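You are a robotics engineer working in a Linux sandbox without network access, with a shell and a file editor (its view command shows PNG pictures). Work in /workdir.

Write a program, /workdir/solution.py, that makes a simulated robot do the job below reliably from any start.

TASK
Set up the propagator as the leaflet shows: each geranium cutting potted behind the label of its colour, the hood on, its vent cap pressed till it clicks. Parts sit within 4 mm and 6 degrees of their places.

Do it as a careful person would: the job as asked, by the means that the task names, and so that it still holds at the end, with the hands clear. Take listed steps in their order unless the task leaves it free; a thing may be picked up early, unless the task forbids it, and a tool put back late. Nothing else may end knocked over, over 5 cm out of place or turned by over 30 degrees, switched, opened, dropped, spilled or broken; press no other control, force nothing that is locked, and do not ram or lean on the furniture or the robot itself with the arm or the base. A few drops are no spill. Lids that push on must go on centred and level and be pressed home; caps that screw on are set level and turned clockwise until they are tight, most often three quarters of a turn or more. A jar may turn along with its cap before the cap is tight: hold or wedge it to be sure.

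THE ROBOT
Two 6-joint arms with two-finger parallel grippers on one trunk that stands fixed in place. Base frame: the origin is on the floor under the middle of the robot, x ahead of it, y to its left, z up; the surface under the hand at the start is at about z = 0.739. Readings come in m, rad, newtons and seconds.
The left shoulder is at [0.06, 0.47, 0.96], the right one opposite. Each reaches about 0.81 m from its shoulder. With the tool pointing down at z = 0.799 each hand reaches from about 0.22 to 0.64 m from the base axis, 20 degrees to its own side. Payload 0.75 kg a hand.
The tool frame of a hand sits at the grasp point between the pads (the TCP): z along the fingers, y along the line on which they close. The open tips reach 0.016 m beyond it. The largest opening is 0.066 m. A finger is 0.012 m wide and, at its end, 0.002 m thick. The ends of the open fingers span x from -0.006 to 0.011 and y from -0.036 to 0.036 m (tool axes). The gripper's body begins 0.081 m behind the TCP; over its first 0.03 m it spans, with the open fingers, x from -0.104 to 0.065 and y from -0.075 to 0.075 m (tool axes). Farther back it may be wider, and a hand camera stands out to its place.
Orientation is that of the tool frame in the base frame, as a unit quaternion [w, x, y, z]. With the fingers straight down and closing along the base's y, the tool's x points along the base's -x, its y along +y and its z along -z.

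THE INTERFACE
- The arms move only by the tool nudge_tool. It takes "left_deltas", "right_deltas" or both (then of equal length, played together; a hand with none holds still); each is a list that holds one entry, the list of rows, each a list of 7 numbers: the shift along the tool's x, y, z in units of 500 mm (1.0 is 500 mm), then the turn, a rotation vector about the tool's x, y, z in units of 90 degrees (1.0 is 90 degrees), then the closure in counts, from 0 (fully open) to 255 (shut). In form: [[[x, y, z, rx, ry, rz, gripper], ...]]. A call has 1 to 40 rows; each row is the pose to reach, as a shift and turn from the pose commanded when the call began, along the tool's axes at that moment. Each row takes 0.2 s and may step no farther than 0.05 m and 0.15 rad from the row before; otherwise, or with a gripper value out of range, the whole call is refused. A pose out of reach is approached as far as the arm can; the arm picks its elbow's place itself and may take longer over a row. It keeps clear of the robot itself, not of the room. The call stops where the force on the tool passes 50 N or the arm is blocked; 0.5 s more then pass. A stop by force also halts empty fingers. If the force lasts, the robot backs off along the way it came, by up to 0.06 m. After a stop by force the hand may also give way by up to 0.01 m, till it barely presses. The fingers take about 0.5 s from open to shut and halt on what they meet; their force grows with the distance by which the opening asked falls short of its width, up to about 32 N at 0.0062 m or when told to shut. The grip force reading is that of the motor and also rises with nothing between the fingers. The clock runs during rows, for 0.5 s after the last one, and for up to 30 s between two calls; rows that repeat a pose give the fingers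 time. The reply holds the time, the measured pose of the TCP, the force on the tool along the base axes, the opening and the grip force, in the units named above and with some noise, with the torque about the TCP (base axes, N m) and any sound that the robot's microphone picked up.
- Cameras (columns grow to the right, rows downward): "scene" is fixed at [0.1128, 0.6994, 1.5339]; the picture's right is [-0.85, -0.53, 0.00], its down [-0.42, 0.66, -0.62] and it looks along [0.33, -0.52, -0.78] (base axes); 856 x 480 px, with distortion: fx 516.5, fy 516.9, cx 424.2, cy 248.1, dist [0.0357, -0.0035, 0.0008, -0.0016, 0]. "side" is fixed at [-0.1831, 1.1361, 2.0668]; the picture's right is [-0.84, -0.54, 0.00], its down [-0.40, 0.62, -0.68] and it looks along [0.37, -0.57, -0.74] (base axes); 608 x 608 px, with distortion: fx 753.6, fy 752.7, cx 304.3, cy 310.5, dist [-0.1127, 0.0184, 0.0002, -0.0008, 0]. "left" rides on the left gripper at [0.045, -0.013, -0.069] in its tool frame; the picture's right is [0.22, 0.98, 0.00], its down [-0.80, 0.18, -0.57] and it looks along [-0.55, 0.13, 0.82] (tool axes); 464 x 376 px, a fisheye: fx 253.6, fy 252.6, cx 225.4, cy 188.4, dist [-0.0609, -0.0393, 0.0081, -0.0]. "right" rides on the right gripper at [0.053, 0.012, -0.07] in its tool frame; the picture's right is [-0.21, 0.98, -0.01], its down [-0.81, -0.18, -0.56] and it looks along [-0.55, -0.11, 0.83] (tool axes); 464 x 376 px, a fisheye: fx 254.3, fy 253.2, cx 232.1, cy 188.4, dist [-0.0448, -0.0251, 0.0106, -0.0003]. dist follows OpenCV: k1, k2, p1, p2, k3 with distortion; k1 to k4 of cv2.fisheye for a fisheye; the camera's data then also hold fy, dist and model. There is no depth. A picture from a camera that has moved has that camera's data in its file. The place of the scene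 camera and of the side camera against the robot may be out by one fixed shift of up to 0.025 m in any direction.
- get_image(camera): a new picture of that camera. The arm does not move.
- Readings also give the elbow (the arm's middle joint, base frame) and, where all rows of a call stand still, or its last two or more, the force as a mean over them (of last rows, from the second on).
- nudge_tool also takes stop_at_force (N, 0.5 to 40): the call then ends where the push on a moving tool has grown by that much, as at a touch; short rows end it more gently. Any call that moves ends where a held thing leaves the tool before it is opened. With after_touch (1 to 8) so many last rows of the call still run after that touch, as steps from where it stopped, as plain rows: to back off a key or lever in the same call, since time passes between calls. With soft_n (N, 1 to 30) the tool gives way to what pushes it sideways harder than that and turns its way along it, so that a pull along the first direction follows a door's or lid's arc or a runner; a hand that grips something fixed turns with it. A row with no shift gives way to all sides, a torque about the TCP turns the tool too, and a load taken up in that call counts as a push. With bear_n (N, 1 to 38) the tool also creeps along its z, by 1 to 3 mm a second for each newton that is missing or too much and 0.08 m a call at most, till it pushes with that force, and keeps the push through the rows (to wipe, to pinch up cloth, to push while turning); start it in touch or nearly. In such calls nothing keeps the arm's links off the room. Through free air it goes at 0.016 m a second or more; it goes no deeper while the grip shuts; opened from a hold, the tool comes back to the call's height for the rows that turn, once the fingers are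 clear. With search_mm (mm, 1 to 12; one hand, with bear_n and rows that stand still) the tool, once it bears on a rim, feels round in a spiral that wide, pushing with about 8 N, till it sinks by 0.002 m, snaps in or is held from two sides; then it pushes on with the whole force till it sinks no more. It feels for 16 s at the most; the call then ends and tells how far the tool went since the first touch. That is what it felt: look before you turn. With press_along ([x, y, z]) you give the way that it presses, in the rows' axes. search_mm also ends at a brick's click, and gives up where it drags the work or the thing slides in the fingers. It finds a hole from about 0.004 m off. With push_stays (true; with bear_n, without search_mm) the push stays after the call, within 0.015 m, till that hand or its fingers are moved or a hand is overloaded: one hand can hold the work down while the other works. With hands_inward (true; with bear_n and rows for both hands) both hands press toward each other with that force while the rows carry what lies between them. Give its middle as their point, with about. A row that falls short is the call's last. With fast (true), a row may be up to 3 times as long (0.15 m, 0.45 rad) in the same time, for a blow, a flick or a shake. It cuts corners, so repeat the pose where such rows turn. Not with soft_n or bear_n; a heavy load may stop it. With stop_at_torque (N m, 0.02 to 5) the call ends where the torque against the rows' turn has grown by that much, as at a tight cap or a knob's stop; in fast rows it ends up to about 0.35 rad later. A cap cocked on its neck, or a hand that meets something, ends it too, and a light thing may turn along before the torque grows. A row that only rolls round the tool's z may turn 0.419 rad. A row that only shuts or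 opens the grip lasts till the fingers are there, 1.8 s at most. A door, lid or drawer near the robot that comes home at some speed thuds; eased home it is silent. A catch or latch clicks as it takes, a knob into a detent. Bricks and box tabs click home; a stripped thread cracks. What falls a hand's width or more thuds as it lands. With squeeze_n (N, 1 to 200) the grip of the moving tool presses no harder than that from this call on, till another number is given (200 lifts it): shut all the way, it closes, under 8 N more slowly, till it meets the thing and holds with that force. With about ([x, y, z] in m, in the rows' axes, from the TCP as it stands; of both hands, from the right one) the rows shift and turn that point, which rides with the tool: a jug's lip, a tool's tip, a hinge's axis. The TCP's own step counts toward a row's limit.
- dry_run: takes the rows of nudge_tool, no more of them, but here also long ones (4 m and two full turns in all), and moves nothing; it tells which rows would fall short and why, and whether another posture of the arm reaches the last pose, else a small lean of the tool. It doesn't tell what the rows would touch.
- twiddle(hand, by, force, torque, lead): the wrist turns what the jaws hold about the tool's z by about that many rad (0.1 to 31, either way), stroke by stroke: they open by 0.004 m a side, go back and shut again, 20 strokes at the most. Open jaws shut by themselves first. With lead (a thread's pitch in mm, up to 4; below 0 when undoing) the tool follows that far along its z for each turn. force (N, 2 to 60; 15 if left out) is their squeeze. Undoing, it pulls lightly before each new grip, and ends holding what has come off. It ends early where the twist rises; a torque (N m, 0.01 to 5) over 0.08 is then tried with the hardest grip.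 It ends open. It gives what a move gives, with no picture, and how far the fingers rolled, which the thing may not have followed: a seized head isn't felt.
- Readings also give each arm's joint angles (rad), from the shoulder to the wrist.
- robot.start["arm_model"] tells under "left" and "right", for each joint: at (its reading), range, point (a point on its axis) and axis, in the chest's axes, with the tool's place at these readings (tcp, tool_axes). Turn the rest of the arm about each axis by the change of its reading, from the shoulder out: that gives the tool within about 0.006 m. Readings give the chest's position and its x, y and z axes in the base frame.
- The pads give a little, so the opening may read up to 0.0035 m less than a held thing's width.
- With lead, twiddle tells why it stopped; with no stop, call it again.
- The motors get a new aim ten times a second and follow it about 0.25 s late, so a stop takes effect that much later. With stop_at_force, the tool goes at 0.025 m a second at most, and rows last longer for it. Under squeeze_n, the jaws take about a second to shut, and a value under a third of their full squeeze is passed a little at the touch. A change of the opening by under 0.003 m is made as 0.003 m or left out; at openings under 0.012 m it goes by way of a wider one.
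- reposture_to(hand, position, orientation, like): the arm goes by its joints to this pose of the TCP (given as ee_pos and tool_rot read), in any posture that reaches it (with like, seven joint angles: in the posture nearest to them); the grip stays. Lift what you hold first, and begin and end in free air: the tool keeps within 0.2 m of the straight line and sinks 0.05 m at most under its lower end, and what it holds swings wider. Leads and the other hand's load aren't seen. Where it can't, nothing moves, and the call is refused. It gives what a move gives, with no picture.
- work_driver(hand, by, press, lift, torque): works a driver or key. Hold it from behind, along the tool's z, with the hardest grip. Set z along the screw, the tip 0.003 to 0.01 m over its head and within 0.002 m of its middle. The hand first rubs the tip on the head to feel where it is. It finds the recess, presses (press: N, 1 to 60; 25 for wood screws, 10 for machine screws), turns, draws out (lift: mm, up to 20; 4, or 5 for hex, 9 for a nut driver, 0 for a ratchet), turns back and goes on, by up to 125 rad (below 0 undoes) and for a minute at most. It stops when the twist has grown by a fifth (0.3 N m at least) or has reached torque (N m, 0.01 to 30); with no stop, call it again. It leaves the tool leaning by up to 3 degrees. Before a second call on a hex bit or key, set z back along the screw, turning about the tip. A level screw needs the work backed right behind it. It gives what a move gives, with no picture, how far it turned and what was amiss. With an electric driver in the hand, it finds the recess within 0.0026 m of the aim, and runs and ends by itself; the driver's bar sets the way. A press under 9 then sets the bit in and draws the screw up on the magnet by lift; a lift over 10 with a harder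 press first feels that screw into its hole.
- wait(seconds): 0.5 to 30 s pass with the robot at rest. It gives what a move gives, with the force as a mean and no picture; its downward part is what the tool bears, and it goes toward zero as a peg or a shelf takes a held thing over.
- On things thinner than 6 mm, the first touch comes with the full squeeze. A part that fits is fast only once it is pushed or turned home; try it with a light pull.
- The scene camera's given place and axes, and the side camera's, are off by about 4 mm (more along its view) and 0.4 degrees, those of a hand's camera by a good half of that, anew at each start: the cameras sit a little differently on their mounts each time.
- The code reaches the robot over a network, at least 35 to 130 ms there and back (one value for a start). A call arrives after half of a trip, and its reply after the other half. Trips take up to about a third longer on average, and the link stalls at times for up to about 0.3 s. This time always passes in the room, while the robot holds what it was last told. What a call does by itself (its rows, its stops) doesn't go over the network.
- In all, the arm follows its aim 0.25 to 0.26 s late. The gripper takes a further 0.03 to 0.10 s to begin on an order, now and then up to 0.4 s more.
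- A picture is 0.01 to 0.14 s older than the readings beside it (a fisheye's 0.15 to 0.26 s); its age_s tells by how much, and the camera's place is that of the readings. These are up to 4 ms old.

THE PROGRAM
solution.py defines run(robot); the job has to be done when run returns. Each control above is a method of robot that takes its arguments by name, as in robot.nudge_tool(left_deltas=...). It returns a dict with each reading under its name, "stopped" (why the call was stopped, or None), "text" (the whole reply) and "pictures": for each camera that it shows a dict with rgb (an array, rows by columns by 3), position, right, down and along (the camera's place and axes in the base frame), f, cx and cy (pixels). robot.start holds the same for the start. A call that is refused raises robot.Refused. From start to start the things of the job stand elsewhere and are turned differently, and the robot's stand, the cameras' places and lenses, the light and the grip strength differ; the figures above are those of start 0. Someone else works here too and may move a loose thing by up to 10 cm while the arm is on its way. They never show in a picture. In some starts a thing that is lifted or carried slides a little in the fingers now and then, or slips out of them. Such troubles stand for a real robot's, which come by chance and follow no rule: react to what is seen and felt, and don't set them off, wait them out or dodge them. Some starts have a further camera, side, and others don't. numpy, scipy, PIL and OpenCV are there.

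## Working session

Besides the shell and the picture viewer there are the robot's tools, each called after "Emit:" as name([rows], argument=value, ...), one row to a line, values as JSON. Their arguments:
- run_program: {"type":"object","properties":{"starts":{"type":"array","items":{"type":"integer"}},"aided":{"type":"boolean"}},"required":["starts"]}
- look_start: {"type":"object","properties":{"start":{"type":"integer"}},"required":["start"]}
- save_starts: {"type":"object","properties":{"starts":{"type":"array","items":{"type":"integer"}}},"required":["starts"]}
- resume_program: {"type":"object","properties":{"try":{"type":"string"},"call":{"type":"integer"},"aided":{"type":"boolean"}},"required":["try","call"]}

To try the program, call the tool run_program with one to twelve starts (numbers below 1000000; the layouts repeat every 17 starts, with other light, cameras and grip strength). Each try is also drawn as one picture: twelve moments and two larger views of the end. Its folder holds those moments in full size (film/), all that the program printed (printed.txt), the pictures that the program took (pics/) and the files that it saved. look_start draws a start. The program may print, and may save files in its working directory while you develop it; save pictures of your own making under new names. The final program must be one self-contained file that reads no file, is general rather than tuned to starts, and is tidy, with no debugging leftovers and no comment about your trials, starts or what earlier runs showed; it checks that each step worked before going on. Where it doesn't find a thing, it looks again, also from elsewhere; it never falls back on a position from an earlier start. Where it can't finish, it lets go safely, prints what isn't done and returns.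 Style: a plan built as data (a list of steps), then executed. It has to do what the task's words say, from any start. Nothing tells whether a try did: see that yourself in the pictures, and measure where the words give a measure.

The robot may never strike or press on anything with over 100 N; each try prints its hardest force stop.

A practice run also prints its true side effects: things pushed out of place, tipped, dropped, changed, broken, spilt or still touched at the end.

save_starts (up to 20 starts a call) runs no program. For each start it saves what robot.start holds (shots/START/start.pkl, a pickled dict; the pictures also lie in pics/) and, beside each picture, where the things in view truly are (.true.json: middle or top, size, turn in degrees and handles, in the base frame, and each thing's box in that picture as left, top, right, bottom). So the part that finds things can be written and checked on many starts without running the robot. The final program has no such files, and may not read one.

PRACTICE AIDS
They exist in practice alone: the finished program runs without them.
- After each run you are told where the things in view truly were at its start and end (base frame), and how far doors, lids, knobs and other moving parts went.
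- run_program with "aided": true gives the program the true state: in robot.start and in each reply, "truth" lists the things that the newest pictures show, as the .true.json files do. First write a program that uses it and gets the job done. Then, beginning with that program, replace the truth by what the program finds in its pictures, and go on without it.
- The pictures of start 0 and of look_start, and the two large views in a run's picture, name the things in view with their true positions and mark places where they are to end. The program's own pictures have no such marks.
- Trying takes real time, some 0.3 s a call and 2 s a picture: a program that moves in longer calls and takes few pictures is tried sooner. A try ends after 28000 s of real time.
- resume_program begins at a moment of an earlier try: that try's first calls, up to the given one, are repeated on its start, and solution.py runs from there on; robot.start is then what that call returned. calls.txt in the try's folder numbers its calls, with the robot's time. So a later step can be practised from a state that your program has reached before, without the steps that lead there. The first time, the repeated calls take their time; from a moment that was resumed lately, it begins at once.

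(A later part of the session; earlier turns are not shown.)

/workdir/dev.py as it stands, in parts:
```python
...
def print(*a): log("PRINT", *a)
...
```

```bash
cd /workdir && ls && wc -l src/*.py && head -30 src/25_kit.py
```

```text
ba.out
ba.py
ba2.py
baf.py
cal1.py
cal_002_start0.pkl
cal_003_start14.pkl
cal_003_start15.pkl
cal_003_start2.pkl
carve.py
crop.py
dev.py
devlib.py
drop.py
ed.py
ex1.py
ex10.py
ex11.py
ex12.py
ex13.py
ex14.py
ex2.py
ex3.py
ex4.py
ex5.py
ex6.py
ex7.py
ex8.py
ex9.py
fake.py
gaps.py
hist.py
kerr.py
kerr2.py
kin.py
lg.sh
lr.sh
mk.sh
mkd.sh
mont.py
off.py
pics
rs.sh
rs2.sh
runs
sect.py
see.py
shots
sm.py
solution.py
solution_031.py
sp.pkl
sp2.pkl
src
src_029
src_031
src_041
src_044
src_046
start0
sup.py
t1.py
t10.py
t11.py
t12.py
t13.py
t14.py
t15.py
t16.py
t17.py
t18.py
t19.py
t2.py
t20.py
t21.py
t22.py
t23.py
t24.py
t25.py
t26.py
t27.py
t28.py
t29.py
t3.py
t30.py
t31.py
t32.py
t33.py
t34.py
t35.py
t36.py
t37.py
t38.py
t39.py
t4.py
t40.py
t41.py
t42.py
t43.py
t5.py
t6.py
t7.py
t8.py
t9.py
v
   107 src/10_geometry.py
   134 src/20_solids.py
   106 src/25_kit.py
    80 src/30_picture.py
   102 src/40_world.py
   207 src/45_fitting.py
   294 src/50_arm.py
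   216 src/55_scene.py
   168 src/60_survey.py
   204 src/65_lookout.py
   143 src/70_handling.py
   313 src/75_worker.py
    70 src/80_plan.py
  2144 total
COLOURS = {
    "table": (125, 130, 130), "grid": (138, 148, 150), "shade": (100, 105, 105), "slot": (55, 58, 58),
    "green": (25, 48, 32), "mat": (80, 78, 74), "clay": (140, 76, 56), "hollow": (80, 42, 30),
    "soil": (42, 36, 32), "leaf": (50, 90, 45), "red": (150, 30, 35), "white": (190, 190, 175),
    "pink": (190, 90, 140), "purple": (85, 45, 140), "yellow": (210, 175, 55), "wood": (100, 80, 58),
    "hand": (42, 45, 52), "band": (40, 48, 46), "clear": (140, 160, 168),
}
TINTS = {name: np.log(np.array(rgb) + 16.0) for name, rgb in COLOURS.items()}

PLACES = (-102, -34, 34, 102)  # along the grid, from left to right
POT_ROW, LABEL_ROW, VENT, RACK_PLATE = 12, -37, 90, 6


def frame_of(material, outer, inner, heights, spacing):
    """Four boxes round a rectangle."""
    boxes = []
    for side in (-1, 1):
        boxes.append(box(material, (-outer[0], outer[0]), (side * inner[1], side * outer[1]), heights, spacing))
        boxes.append(box(material, (side * inner[0], side * outer[0]), (-outer[1], outer[1]), heights, spacing))
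    return boxes


def base_shape():
    solids = [*frame_of("green", (151, 61), (148, 58), (37, 47), 9),
              *frame_of("green", (149, 59), (143, 53), (38, 39.5), math.inf),
              *frame_of("green", (145, 55), (142, 52), (9, 40), 9),
              *(box("green", (side * 136, side * 142), (-52, 52), (9, 28), 9) for side in (-1, 1)),
              box("green", (-145, 145), (-55, 55), (0, 8), 9), box("mat", (-144, 144), (-54, 54), (5, 9))]
    around = np.vstack([rectangle((110, 12), 30, (8, 0)), rectangle((185, 90), 30, (6, 3))])
    return Shape(0.45, solids, swatches=[("green", rectangle((145, 55), 30, (10, 5)), around)], faint=True)
```

```bash
cd /workdir && cat src/*.py | diff - solution.py && echo same && sed -n 1,60p solution.py
```

```text
same
"""Sets up the propagator: grid, pots, cuttings, labels, hood and vent cap, in the leaflet's order.

The robot finds the parts by their colours and fits models of them to the edges in its pictures. One belief holds
their poses together with the errors of arms and cameras, so every look sharpens both. The job is a list of steps
(make_plan); each is worked at until it is seen, felt or heard to be done (carry_out).
"""
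import contextlib
import heapq
import itertools
import math
import re
from dataclasses import dataclass, field

import cv2
import numpy as np
from scipy.spatial import ConvexHull
from scipy.spatial.transform import Rotation

MM = 0.001
DEG = math.pi / 180
X, Y, Z = np.eye(3)


# ---------------------------------------------------------------- poses (4 x 4)

def rotation(vector):
    return cv2.Rodrigues(np.asarray(vector, float))[0]


def rotation_vector(matrix):
    skew = 0.5 * np.array([matrix[2, 1] - matrix[1, 2], matrix[0, 2] - matrix[2, 0], matrix[1, 0] - matrix[0, 1]])
    if np.trace(matrix[:3, :3]) > 2.9999:
        return skew
    return cv2.Rodrigues(np.ascontiguousarray(matrix[:3, :3]))[0].ravel()


def pose(place=(0, 0, 0), axes=None):
    result = np.eye(4)
    result[:3, 3] = place
    if axes is not None:
        result[:3, :3] = axes
    return result


def turn(vector):
    return pose(axes=rotation(vector))


def twist(six):
    return pose(six[:3], rotation(six[3:]))


def inverse(frame):
    axes = frame[:3, :3].T
    return pose(-axes @ frame[:3, 3], axes)


def moved(frame, points):
    return np.asarray(points) @ frame[:3, :3].T + frame[:3, 3]
```

```bash
cd /workdir && grep -n "^# -----" solution.py; tail -c 300 src/20_solids.py | cat -A | tail -5; head -3 src/30_picture.py
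```

```text
24:# ---------------------------------------------------------------- poses (4 x 4)
108:# ---------------------------------------------------------------- shapes
348:# ---------------------------------------------------------------- pictures
428:# ---------------------------------------------------------------- what the robot believes
530:# ---------------------------------------------------------------- fitting shapes to pictures
737:# ---------------------------------------------------------------- the arms
1031:# ---------------------------------------------------------------- the table and what is on it
1247:# ---------------------------------------------------------------- finding things by their colours
1619:# ---------------------------------------------------------------- choosing how to hold and carry a part
1762:# ---------------------------------------------------------------- taking and seating parts
2075:# ---------------------------------------------------------------- the job
                enough = min(enough, shape.distance(moved(relative, other.skin), enough),$
                             other.distance(moved(np.linalg.inv(relative), shape.skin), enough))$
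    return enough$
$
$
# ---------------------------------------------------------------- pictures

class Picture:
```

```bash
cd /workdir && sed -i '1i # ---------------------------------------------------------------- the parts of the kit (lengths in mm)\n' src/25_kit.py && cat src/*.py > solution.py && sed -n 236,250p solution.py && python -c "import solution"; python -c "
for s in [204,205,206,207,208,209,210,211]: print(s, s%17)"
```

```text
            if np.linalg.norm(moved(relative, other.middle) - shape.middle) < shape.radius + other.radius + enough:
                enough = min(enough, shape.distance(moved(relative, other.skin), enough),
                             other.distance(moved(np.linalg.inv(relative), shape.skin), enough))
    return enough


# ---------------------------------------------------------------- the parts of the kit (lengths in mm)

COLOURS = {
    "table": (125, 130, 130), "grid": (138, 148, 150), "shade": (100, 105, 105), "slot": (55, 58, 58),
    "green": (25, 48, 32), "mat": (80, 78, 74), "clay": (140, 76, 56), "hollow": (80, 42, 30),
    "soil": (42, 36, 32), "leaf": (50, 90, 45), "red": (150, 30, 35), "white": (190, 190, 175),
    "pink": (190, 90, 140), "purple": (85, 45, 140), "yellow": (210, 175, 55), "wood": (100, 80, 58),
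    "hand": (42, 45, 52), "band": (40, 48, 46), "clear": (140, 160, 168),
}
204 0
205 1
206 2
207 3
208 4
209 5
210 6
211 7
```

Emit:
run_program(starts=[204,205,206,207,208,209,210,211])

```text
start 204: the program ran to its end; ended at 930 s after 509 calls; force stops 0; side effects: none; picture: runs/047_start204/film.png
truly, at the start (base frame, m): propagator base middle [0.521, 0.179, 0.761], turned -89.0 degrees; pot grid middle [0.385, 0.17, 0.743], turned -91.0 degrees; clay pot middle [0.334, 0.381, 0.764], turned -134.0 degrees; red geranium cutting middle [0.476, -0.03, 0.787], turned -19.0 degrees; red plant label middle [0.62, 0.561, 0.774], turned 104.0 degrees; clay pot middle [0.301, 0.502, 0.764], turned 80.0 degrees; white geranium cutting middle [0.393, -0.042, 0.787], turned -107.0 degrees; white plant label middle [0.614, 0.422, 0.774], turned 94.0 degrees; clay pot middle [0.456, 0.371, 0.764], turned -86.0 degrees; pink geranium cutting middle [0.405, -0.129, 0.787], turned -169.0 degrees; pink plant label middle [0.594, 0.471, 0.774], turned 94.0 degrees; clay pot middle [0.46, 0.485, 0.764], turned 160.0 degrees; purple geranium cutting middle [0.467, -0.141, 0.787], turned -83.0 degrees; purple plant label middle [0.592, 0.518, 0.774], turned 99.0 degrees; clear hood middle [0.677, 0.097, 0.794], turned -92.0 degrees; vent cap middle [0.609, -0.155, 0.748], turned -110.0 degrees
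truly, at the end (base frame, m): propagator base middle [0.518, 0.18, 0.761], turned -90.0 degrees; pot grid middle [0.519, 0.179, 0.77], turned -90.0 degrees; clay pot middle [0.529, 0.277, 0.771], turned -176.0 degrees; red geranium cutting middle [0.529, 0.273, 0.798], turned -18.0 degrees; red plant label middle [0.483, 0.276, 0.776], turned -90.0 degrees; clay pot middle [0.53, 0.082, 0.771], turned -165.0 degrees; white geranium cutting middle [0.531, 0.212, 0.798], turned -121.0 degrees; white plant label middle [0.484, 0.211, 0.776], turned -90.0 degrees; clay pot middle [0.529, 0.211, 0.771], turned -73.0 degrees; pink geranium cutting middle [0.532, 0.148, 0.798], turned -79.0 degrees; pink plant label middle [0.484, 0.147, 0.776], turned 90.0 degrees; clay pot middle [0.53, 0.147, 0.771], turned 133.0 degrees; purple geranium cutting middle [0.529, 0.081, 0.798], turned -146.0 degrees; purple plant label middle [0.485, 0.083, 0.776], turned 90.0 degrees; clear hood middle [0.517, 0.181, 0.832], turned -90.0 degrees; vent cap middle [0.517, 0.095, 0.874], turned -52.0 degrees
seat red pot: the left arm was stopped: stopped in row 11 (left hand): the held thing left the tool; the commanded pose is now the measured one
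The propagator is set up.

start 205: the program ran to its end; ended at 1446 s after 684 calls; force stops 0; side effects: none; picture: runs/047_start205/film.png
truly, at the start (base frame, m): propagator base middle [0.487, 0.141, 0.773], turned -90.0 degrees; pot grid middle [0.352, 0.152, 0.753], turned -92.0 degrees; clay pot middle [0.358, 0.352, 0.775], turned -127.0 degrees; red geranium cutting middle [0.442, -0.067, 0.8], turned -118.0 degrees; red plant label middle [0.563, 0.482, 0.785], turned 73.0 degrees; clay pot middle [0.291, 0.507, 0.775], turned -98.0 degrees; white geranium cutting middle [0.356, -0.17, 0.8], turned -126.0 degrees; white plant label middle [0.532, 0.391, 0.785], turned 93.0 degrees; clay pot middle [0.456, 0.343, 0.775], turned -71.0 degrees; pink geranium cutting middle [0.362, -0.034, 0.8], turned -134.0 degrees; pink plant label middle [0.564, 0.428, 0.785], turned 82.0 degrees; clay pot middle [0.396, 0.481, 0.775], turned -118.0 degrees; purple geranium cutting middle [0.472, -0.187, 0.8], turned -43.0 degrees; purple plant label middle [0.531, 0.343, 0.785], turned 88.0 degrees; clear hood middle [0.65, 0.07, 0.807], turned -83.0 degrees; vent cap middle [0.601, -0.119, 0.758], turned -98.0 degrees
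truly, at the end (base frame, m): propagator base middle [0.48, 0.142, 0.773], turned -92.0 degrees; pot grid middle [0.48, 0.142, 0.781], turned -91.0 degrees; clay pot middle [0.495, 0.243, 0.783], turned -67.0 degrees; red geranium cutting middle [0.492, 0.243, 0.812], turned -114.0 degrees; clay pot middle [0.491, 0.108, 0.783], turned 154.0 degrees; white geranium cutting middle [0.491, 0.175, 0.812], turned 6.0 degrees; clay pot middle [0.493, 0.176, 0.783], turned -72.0 degrees; pink geranium cutting middle [0.492, 0.109, 0.812], turned -145.0 degrees; pink plant label middle [0.442, 0.109, 0.788], turned 88.0 degrees; clay pot middle [0.489, 0.04, 0.783], turned -118.0 degrees; purple geranium cutting middle [0.491, 0.04, 0.812], turned -68.0 degrees; purple plant label middle [0.441, 0.04, 0.788], turned 88.0 degrees; clear hood middle [0.479, 0.143, 0.847], turned -92.0 degrees; vent cap middle [0.476, 0.054, 0.891], turned -70.0 degrees; yellow tape measure middle [0.332, 0.687, 0.759], turned -81.0 degrees; red pincushion middle [0.354, 0.793, 0.773], turned -99.0 degrees
seat purple label: the purple label doesn't go into its place
The propagator is set up.

start 206: the program ran to its end; ended at 892 s after 482 calls; force stops 0; side effects: none; picture: runs/047_start206/film.png
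truly, at the start (base frame, m): propagator base middle [0.464, 0.041, 0.754], turned -107.0 degrees; pot grid middle [0.318, 0.101, 0.736], turned 88.0 degrees; clay pot middle [0.323, 0.297, 0.756], turned -73.0 degrees; red geranium cutting middle [0.358, -0.245, 0.779], turned -78.0 degrees; red plant label middle [0.52, 0.389, 0.767], turned 125.0 degrees; clay pot middle [0.33, 0.394, 0.756], turned -100.0 degrees; white geranium cutting middle [0.407, -0.303, 0.779], turned -90.0 degrees; white plant label middle [0.532, 0.357, 0.767], turned 115.0 degrees; clay pot middle [0.439, 0.252, 0.756], turned -93.0 degrees; pink geranium cutting middle [0.45, -0.211, 0.779], turned -113.0 degrees; pink plant label middle [0.574, 0.324, 0.767], turned 101.0 degrees; clay pot middle [0.414, 0.328, 0.756], turned -80.0 degrees; purple geranium cutting middle [0.327, -0.085, 0.779], turned -99.0 degrees; purple plant label middle [0.586, 0.269, 0.767], turned 113.0 degrees; clear hood middle [0.616, 0.019, 0.786], turned -101.0 degrees; vent cap middle [0.536, -0.202, 0.741], turned -103.0 degrees
truly, at the end (base frame, m): propagator base middle [0.456, 0.044, 0.754], turned -108.0 degrees; pot grid middle [0.457, 0.044, 0.762], turned -108.0 degrees; clay pot middle [0.476, 0.072, 0.764], turned 61.0 degrees; red geranium cutting middle [0.498, 0.131, 0.79], turned 99.0 degrees; red plant label middle [0.452, 0.145, 0.769], turned -108.0 degrees; clay pot middle [0.496, 0.132, 0.764], turned 33.0 degrees; white geranium cutting middle [0.476, 0.072, 0.79], turned -122.0 degrees; white plant label middle [0.434, 0.085, 0.769], turned 72.0 degrees; clay pot middle [0.457, 0.011, 0.764], turned 102.0 degrees; pink geranium cutting middle [0.456, 0.012, 0.79], turned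 -72.0 degrees; pink plant label middle [0.415, 0.024, 0.769], turned 72.0 degrees; clay pot middle [0.438, -0.05, 0.764], turned -51.0 degrees; purple geranium cutting middle [0.438, -0.05, 0.79], turned -101.0 degrees; purple plant label middle [0.396, -0.036, 0.769], turned 73.0 degrees; clear hood middle [0.455, 0.042, 0.823], turned -108.0 degrees; vent cap middle [0.43, -0.037, 0.865], turned -90.0 degrees
The propagator is set up.

start 207: the program ran to its end; ended at 1028 s after 538 calls; force stops 0; side effects: none; picture: runs/047_start207/film.png
truly, at the start (base frame, m): propagator base middle [0.501, 0.128, 0.769], turned -86.0 degrees; pot grid middle [0.356, 0.111, 0.75], turned -91.0 degrees; clay pot middle [0.33, 0.309, 0.772], turned -77.0 degrees; red geranium cutting middle [0.485, -0.154, 0.795], turned -123.0 degrees; red plant label middle [0.605, 0.401, 0.782], turned -133.0 degrees; clay pot middle [0.325, 0.464, 0.772], turned -55.0 degrees; white geranium cutting middle [0.424, -0.177, 0.795], turned -61.0 degrees; white plant label middle [0.535, 0.327, 0.782], turned 51.0 degrees; clay pot middle [0.459, 0.365, 0.772], turned -165.0 degrees; pink geranium cutting middle [0.434, -0.094, 0.795], turned -73.0 degrees; pink plant label middle [0.556, 0.372, 0.782], turned -123.0 degrees; clay pot middle [0.43, 0.452, 0.772], turned -85.0 degrees; purple geranium cutting middle [0.344, -0.085, 0.795], turned -105.0 degrees; purple plant label middle [0.627, 0.437, 0.782], turned 62.0 degrees; clear hood middle [0.652, 0.111, 0.802], turned -86.0 degrees; vent cap middle [0.632, -0.142, 0.755], turned -84.0 degrees
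truly, at the end (base frame, m): propagator base middle [0.494, 0.132, 0.769], turned -88.0 degrees; pot grid middle [0.495, 0.131, 0.778], turned -88.0 degrees; clay pot middle [0.505, 0.165, 0.779], turned -130.0 degrees; red geranium cutting middle [0.504, 0.234, 0.807], turned 164.0 degrees; red plant label middle [0.456, 0.23, 0.784], turned 92.0 degrees; clay pot middle [0.507, 0.099, 0.779], turned -144.0 degrees; white geranium cutting middle [0.507, 0.164, 0.807], turned 137.0 degrees; white plant label middle [0.458, 0.162, 0.784], turned 92.0 degrees; clay pot middle [0.51, 0.033, 0.779], turned -149.0 degrees; pink geranium cutting middle [0.507, 0.099, 0.807], turned 18.0 degrees; pink plant label middle [0.46, 0.097, 0.784], turned 92.0 degrees; clay pot middle [0.503, 0.231, 0.779], turned -141.0 degrees; purple geranium cutting middle [0.512, 0.031, 0.807], turned -76.0 degrees; purple plant label middle [0.462, 0.031, 0.784], turned -88.0 degrees; clear hood middle [0.495, 0.132, 0.841], turned -88.0 degrees; vent cap middle [0.498, 0.045, 0.885], turned -83.0 degrees
The propagator is set up.

start 208: the program ran to its end; ended at 1137 s after 565 calls; force stops 0; side effects: none; picture: runs/047_start208/film.png
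truly, at the start (base frame, m): propagator base middle [0.498, 0.326, 0.77], turned -90.0 degrees; pot grid middle [0.343, 0.315, 0.751], turned -80.0 degrees; clay pot middle [0.319, 0.504, 0.773], turned -102.0 degrees; red geranium cutting middle [0.331, -0.015, 0.797], turned -77.0 degrees; red plant label middle [0.506, 0.606, 0.783], turned 116.0 degrees; clay pot middle [0.36, 0.658, 0.773], turned -126.0 degrees; white geranium cutting middle [0.311, 0.111, 0.797], turned -89.0 degrees; white plant label middle [0.476, 0.71, 0.783], turned -66.0 degrees; clay pot middle [0.389, 0.531, 0.773], turned -64.0 degrees; pink geranium cutting middle [0.501, -0.02, 0.797], turned -75.0 degrees; pink plant label middle [0.538, 0.594, 0.783], turned -59.0 degrees; clay pot middle [0.433, 0.6, 0.773], turned -79.0 degrees; purple geranium cutting middle [0.447, 0.103, 0.797], turned 85.0 degrees; purple plant label middle [0.511, 0.667, 0.783], turned 101.0 degrees; clear hood middle [0.643, 0.279, 0.804], turned -87.0 degrees; vent cap middle [0.623, 0.06, 0.756], turned -81.0 degrees
truly, at the end (base frame, m): propagator base middle [0.493, 0.325, 0.77], turned -88.0 degrees; pot grid middle [0.493, 0.325, 0.779], turned -88.0 degrees; clay pot middle [0.502, 0.427, 0.781], turned -69.0 degrees; red geranium cutting middle [0.505, 0.425, 0.809], turned 59.0 degrees; red plant label middle [0.453, 0.425, 0.786], turned 92.0 degrees; clay pot middle [0.506, 0.291, 0.781], turned -77.0 degrees; white geranium cutting middle [0.504, 0.362, 0.809], turned -99.0 degrees; white plant label middle [0.455, 0.358, 0.786], turned -89.0 degrees; clay pot middle [0.508, 0.223, 0.781], turned -152.0 degrees; pink geranium cutting middle [0.504, 0.292, 0.809], turned 22.0 degrees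; pink plant label middle [0.458, 0.29, 0.786], turned 92.0 degrees; clay pot middle [0.504, 0.359, 0.781], turned -45.0 degrees; purple geranium cutting middle [0.508, 0.226, 0.809], turned 50.0 degrees; purple plant label middle [0.459, 0.222, 0.786], turned 92.0 degrees; clear hood middle [0.492, 0.325, 0.844], turned -88.0 degrees; vent cap middle [0.495, 0.235, 0.889], turned -48.0 degrees
The propagator is set up.

start 209: the program ran to its end; ended at 1033 s after 559 calls; force stops 0; side effects: none; picture: runs/047_start209/film.png
truly, at the start (base frame, m): propagator base middle [0.487, 0.284, 0.768], turned -88.0 degrees; pot grid middle [0.322, 0.308, 0.75], turned -88.0 degrees; clay pot middle [0.279, 0.504, 0.771], turned -72.0 degrees; red geranium cutting middle [0.509, 0.084, 0.794], turned -85.0 degrees; red plant label middle [0.643, 0.616, 0.78], turned -86.0 degrees; clay pot middle [0.261, 0.619, 0.771], turned -59.0 degrees; white geranium cutting middle [0.295, 0.108, 0.794], turned -36.0 degrees; white plant label middle [0.637, 0.559, 0.78], turned -94.0 degrees; clay pot middle [0.438, 0.483, 0.771], turned -105.0 degrees; pink geranium cutting middle [0.333, -0.028, 0.794], turned -130.0 degrees; pink plant label middle [0.637, 0.521, 0.78], turned -81.0 degrees; clay pot middle [0.372, 0.581, 0.771], turned -121.0 degrees; purple geranium cutting middle [0.502, 0.006, 0.794], turned -120.0 degrees; purple plant label middle [0.643, 0.697, 0.78], turned -81.0 degrees; clear hood middle [0.641, 0.293, 0.801], turned -77.0 degrees; vent cap middle [0.58, 0.117, 0.755], turned 37.0 degrees
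truly, at the end (base frame, m): propagator base middle [0.484, 0.278, 0.768], turned -89.0 degrees; pot grid middle [0.485, 0.278, 0.776], turned -89.0 degrees; clay pot middle [0.494, 0.376, 0.778], turned -43.0 degrees; red geranium cutting middle [0.493, 0.376, 0.805], turned -96.0 degrees; red plant label middle [0.447, 0.375, 0.783], turned -89.0 degrees; clay pot middle [0.498, 0.181, 0.778], turned 167.0 degrees; white geranium cutting middle [0.492, 0.311, 0.805], turned -38.0 degrees; white plant label middle [0.448, 0.31, 0.783], turned 91.0 degrees; clay pot middle [0.495, 0.311, 0.778], turned -90.0 degrees; pink geranium cutting middle [0.496, 0.248, 0.805], turned 2.0 degrees; pink plant label middle [0.45, 0.246, 0.783], turned 91.0 degrees; clay pot middle [0.496, 0.246, 0.778], turned 169.0 degrees; purple geranium cutting middle [0.499, 0.184, 0.805], turned -24.0 degrees; purple plant label middle [0.451, 0.181, 0.783], turned 91.0 degrees; clear hood middle [0.483, 0.28, 0.839], turned -89.0 degrees; vent cap middle [0.484, 0.194, 0.881], turned -171.0 degrees
seat purple pot: the purple pot is not where it was
The propagator is set up.

start 210: the program ran to its end; ended at 1220 s after 634 calls; force stops 0; side effects: none; picture: runs/047_start210/film.png
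truly, at the start (base frame, m): propagator base middle [0.47, 0.285, 0.759], turned -75.0 degrees; pot grid middle [0.337, 0.275, 0.74], turned 102.0 degrees; clay pot middle [0.337, 0.467, 0.762], turned -82.0 degrees; red geranium cutting middle [0.473, 0.032, 0.786], turned -52.0 degrees; red plant label middle [0.551, 0.568, 0.772], turned 81.0 degrees; clay pot middle [0.302, 0.648, 0.762], turned -80.0 degrees; white geranium cutting middle [0.367, 0.056, 0.786], turned -60.0 degrees; white plant label middle [0.495, 0.483, 0.772], turned -113.0 degrees; clay pot middle [0.423, 0.485, 0.762], turned -82.0 degrees; pink geranium cutting middle [0.378, -0.063, 0.786], turned -99.0 degrees; pink plant label middle [0.535, 0.524, 0.772], turned -98.0 degrees; clay pot middle [0.409, 0.609, 0.762], turned -103.0 degrees; purple geranium cutting middle [0.43, -0.025, 0.786], turned 119.0 degrees; purple plant label middle [0.55, 0.623, 0.772], turned -106.0 degrees; clear hood middle [0.651, 0.223, 0.793], turned -75.0 degrees; vent cap middle [0.566, 0.036, 0.745], turned -113.0 degrees
truly, at the end (base frame, m): propagator base middle [0.461, 0.291, 0.759], turned -76.0 degrees; pot grid middle [0.462, 0.29, 0.768], turned -76.0 degrees; clay pot middle [0.448, 0.391, 0.77], turned -6.0 degrees; red geranium cutting middle [0.45, 0.394, 0.798], turned 148.0 degrees; red plant label middle [0.421, 0.358, 0.773], turned -169.0 degrees; clay pot middle [0.465, 0.326, 0.77], turned -153.0 degrees; white geranium cutting middle [0.463, 0.327, 0.798], turned -68.0 degrees; white plant label middle [0.418, 0.314, 0.775], turned 104.0 degrees; clay pot middle [0.481, 0.261, 0.77], turned -67.0 degrees; pink geranium cutting middle [0.481, 0.262, 0.798], turned 6.0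 degrees; pink plant label middle [0.434, 0.249, 0.775], turned -76.0 degrees; clay pot middle [0.498, 0.196, 0.77], turned -150.0 degrees; purple geranium cutting middle [0.499, 0.194, 0.798], turned -150.0 degrees; purple plant label middle [0.451, 0.183, 0.775], turned 104.0 degrees; clear hood middle [0.461, 0.292, 0.832], turned -76.0 degrees; vent cap middle [0.482, 0.206, 0.876], turned -144.0 degrees
The propagator is set up.

start 211: the program ran to its end; ended at 921 s after 502 calls; force stops 0; side effects: none; picture: runs/047_start211/film.png
truly, at the start (base frame, m): propagator base middle [0.525, 0.184, 0.766], turned -98.0 degrees; pot grid middle [0.37, 0.246, 0.748], turned -95.0 degrees; clay pot middle [0.394, 0.457, 0.769], turned -109.0 degrees; red geranium cutting middle [0.437, -0.033, 0.792], turned -91.0 degrees; red plant label middle [0.623, 0.457, 0.778], turned 99.0 degrees; clay pot middle [0.413, 0.548, 0.769], turned -86.0 degrees; white geranium cutting middle [0.317, -0.089, 0.792], turned -104.0 degrees; white plant label middle [0.652, 0.425, 0.778], turned 103.0 degrees; clay pot middle [0.475, 0.412, 0.769], turned -104.0 degrees; pink geranium cutting middle [0.335, 0.0, 0.792], turned 158.0 degrees; pink plant label middle [0.645, 0.566, 0.778], turned 103.0 degrees; clay pot middle [0.5, 0.526, 0.769], turned -83.0 degrees; purple geranium cutting middle [0.486, -0.103, 0.792], turned -68.0 degrees; purple plant label middle [0.623, 0.508, 0.778], turned 97.0 degrees; clear hood middle [0.676, 0.164, 0.799], turned -104.0 degrees; vent cap middle [0.519, -0.005, 0.752], turned -93.0 degrees
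truly, at the end (base frame, m): propagator base middle [0.521, 0.188, 0.766], turned -99.0 degrees; pot grid middle [0.521, 0.187, 0.774], turned -99.0 degrees; clay pot middle [0.537, 0.218, 0.776], turned -121.0 degrees; red geranium cutting middle [0.545, 0.282, 0.804], turned -99.0 degrees; red plant label middle [0.501, 0.29, 0.781], turned -98.0 degrees; clay pot middle [0.527, 0.154, 0.776], turned 10.0 degrees; white geranium cutting middle [0.538, 0.221, 0.804], turned -126.0 degrees; white plant label middle [0.491, 0.225, 0.781], turned 81.0 degrees; clay pot middle [0.547, 0.282, 0.776], turned -156.0 degrees; pink geranium cutting middle [0.529, 0.154, 0.804], turned 155.0 degrees; pink plant label middle [0.482, 0.161, 0.781], turned 81.0 degrees; clay pot middle [0.518, 0.09, 0.776], turned -89.0 degrees; purple geranium cutting middle [0.519, 0.092, 0.804], turned -2.0 degrees; purple plant label middle [0.471, 0.096, 0.781], turned 82.0 degrees; clear hood middle [0.521, 0.189, 0.837], turned -98.0 degrees; vent cap middle [0.509, 0.103, 0.88], turned -86.0 degrees
seat red pot: the red pot is not where it was
The propagator is set up.
```

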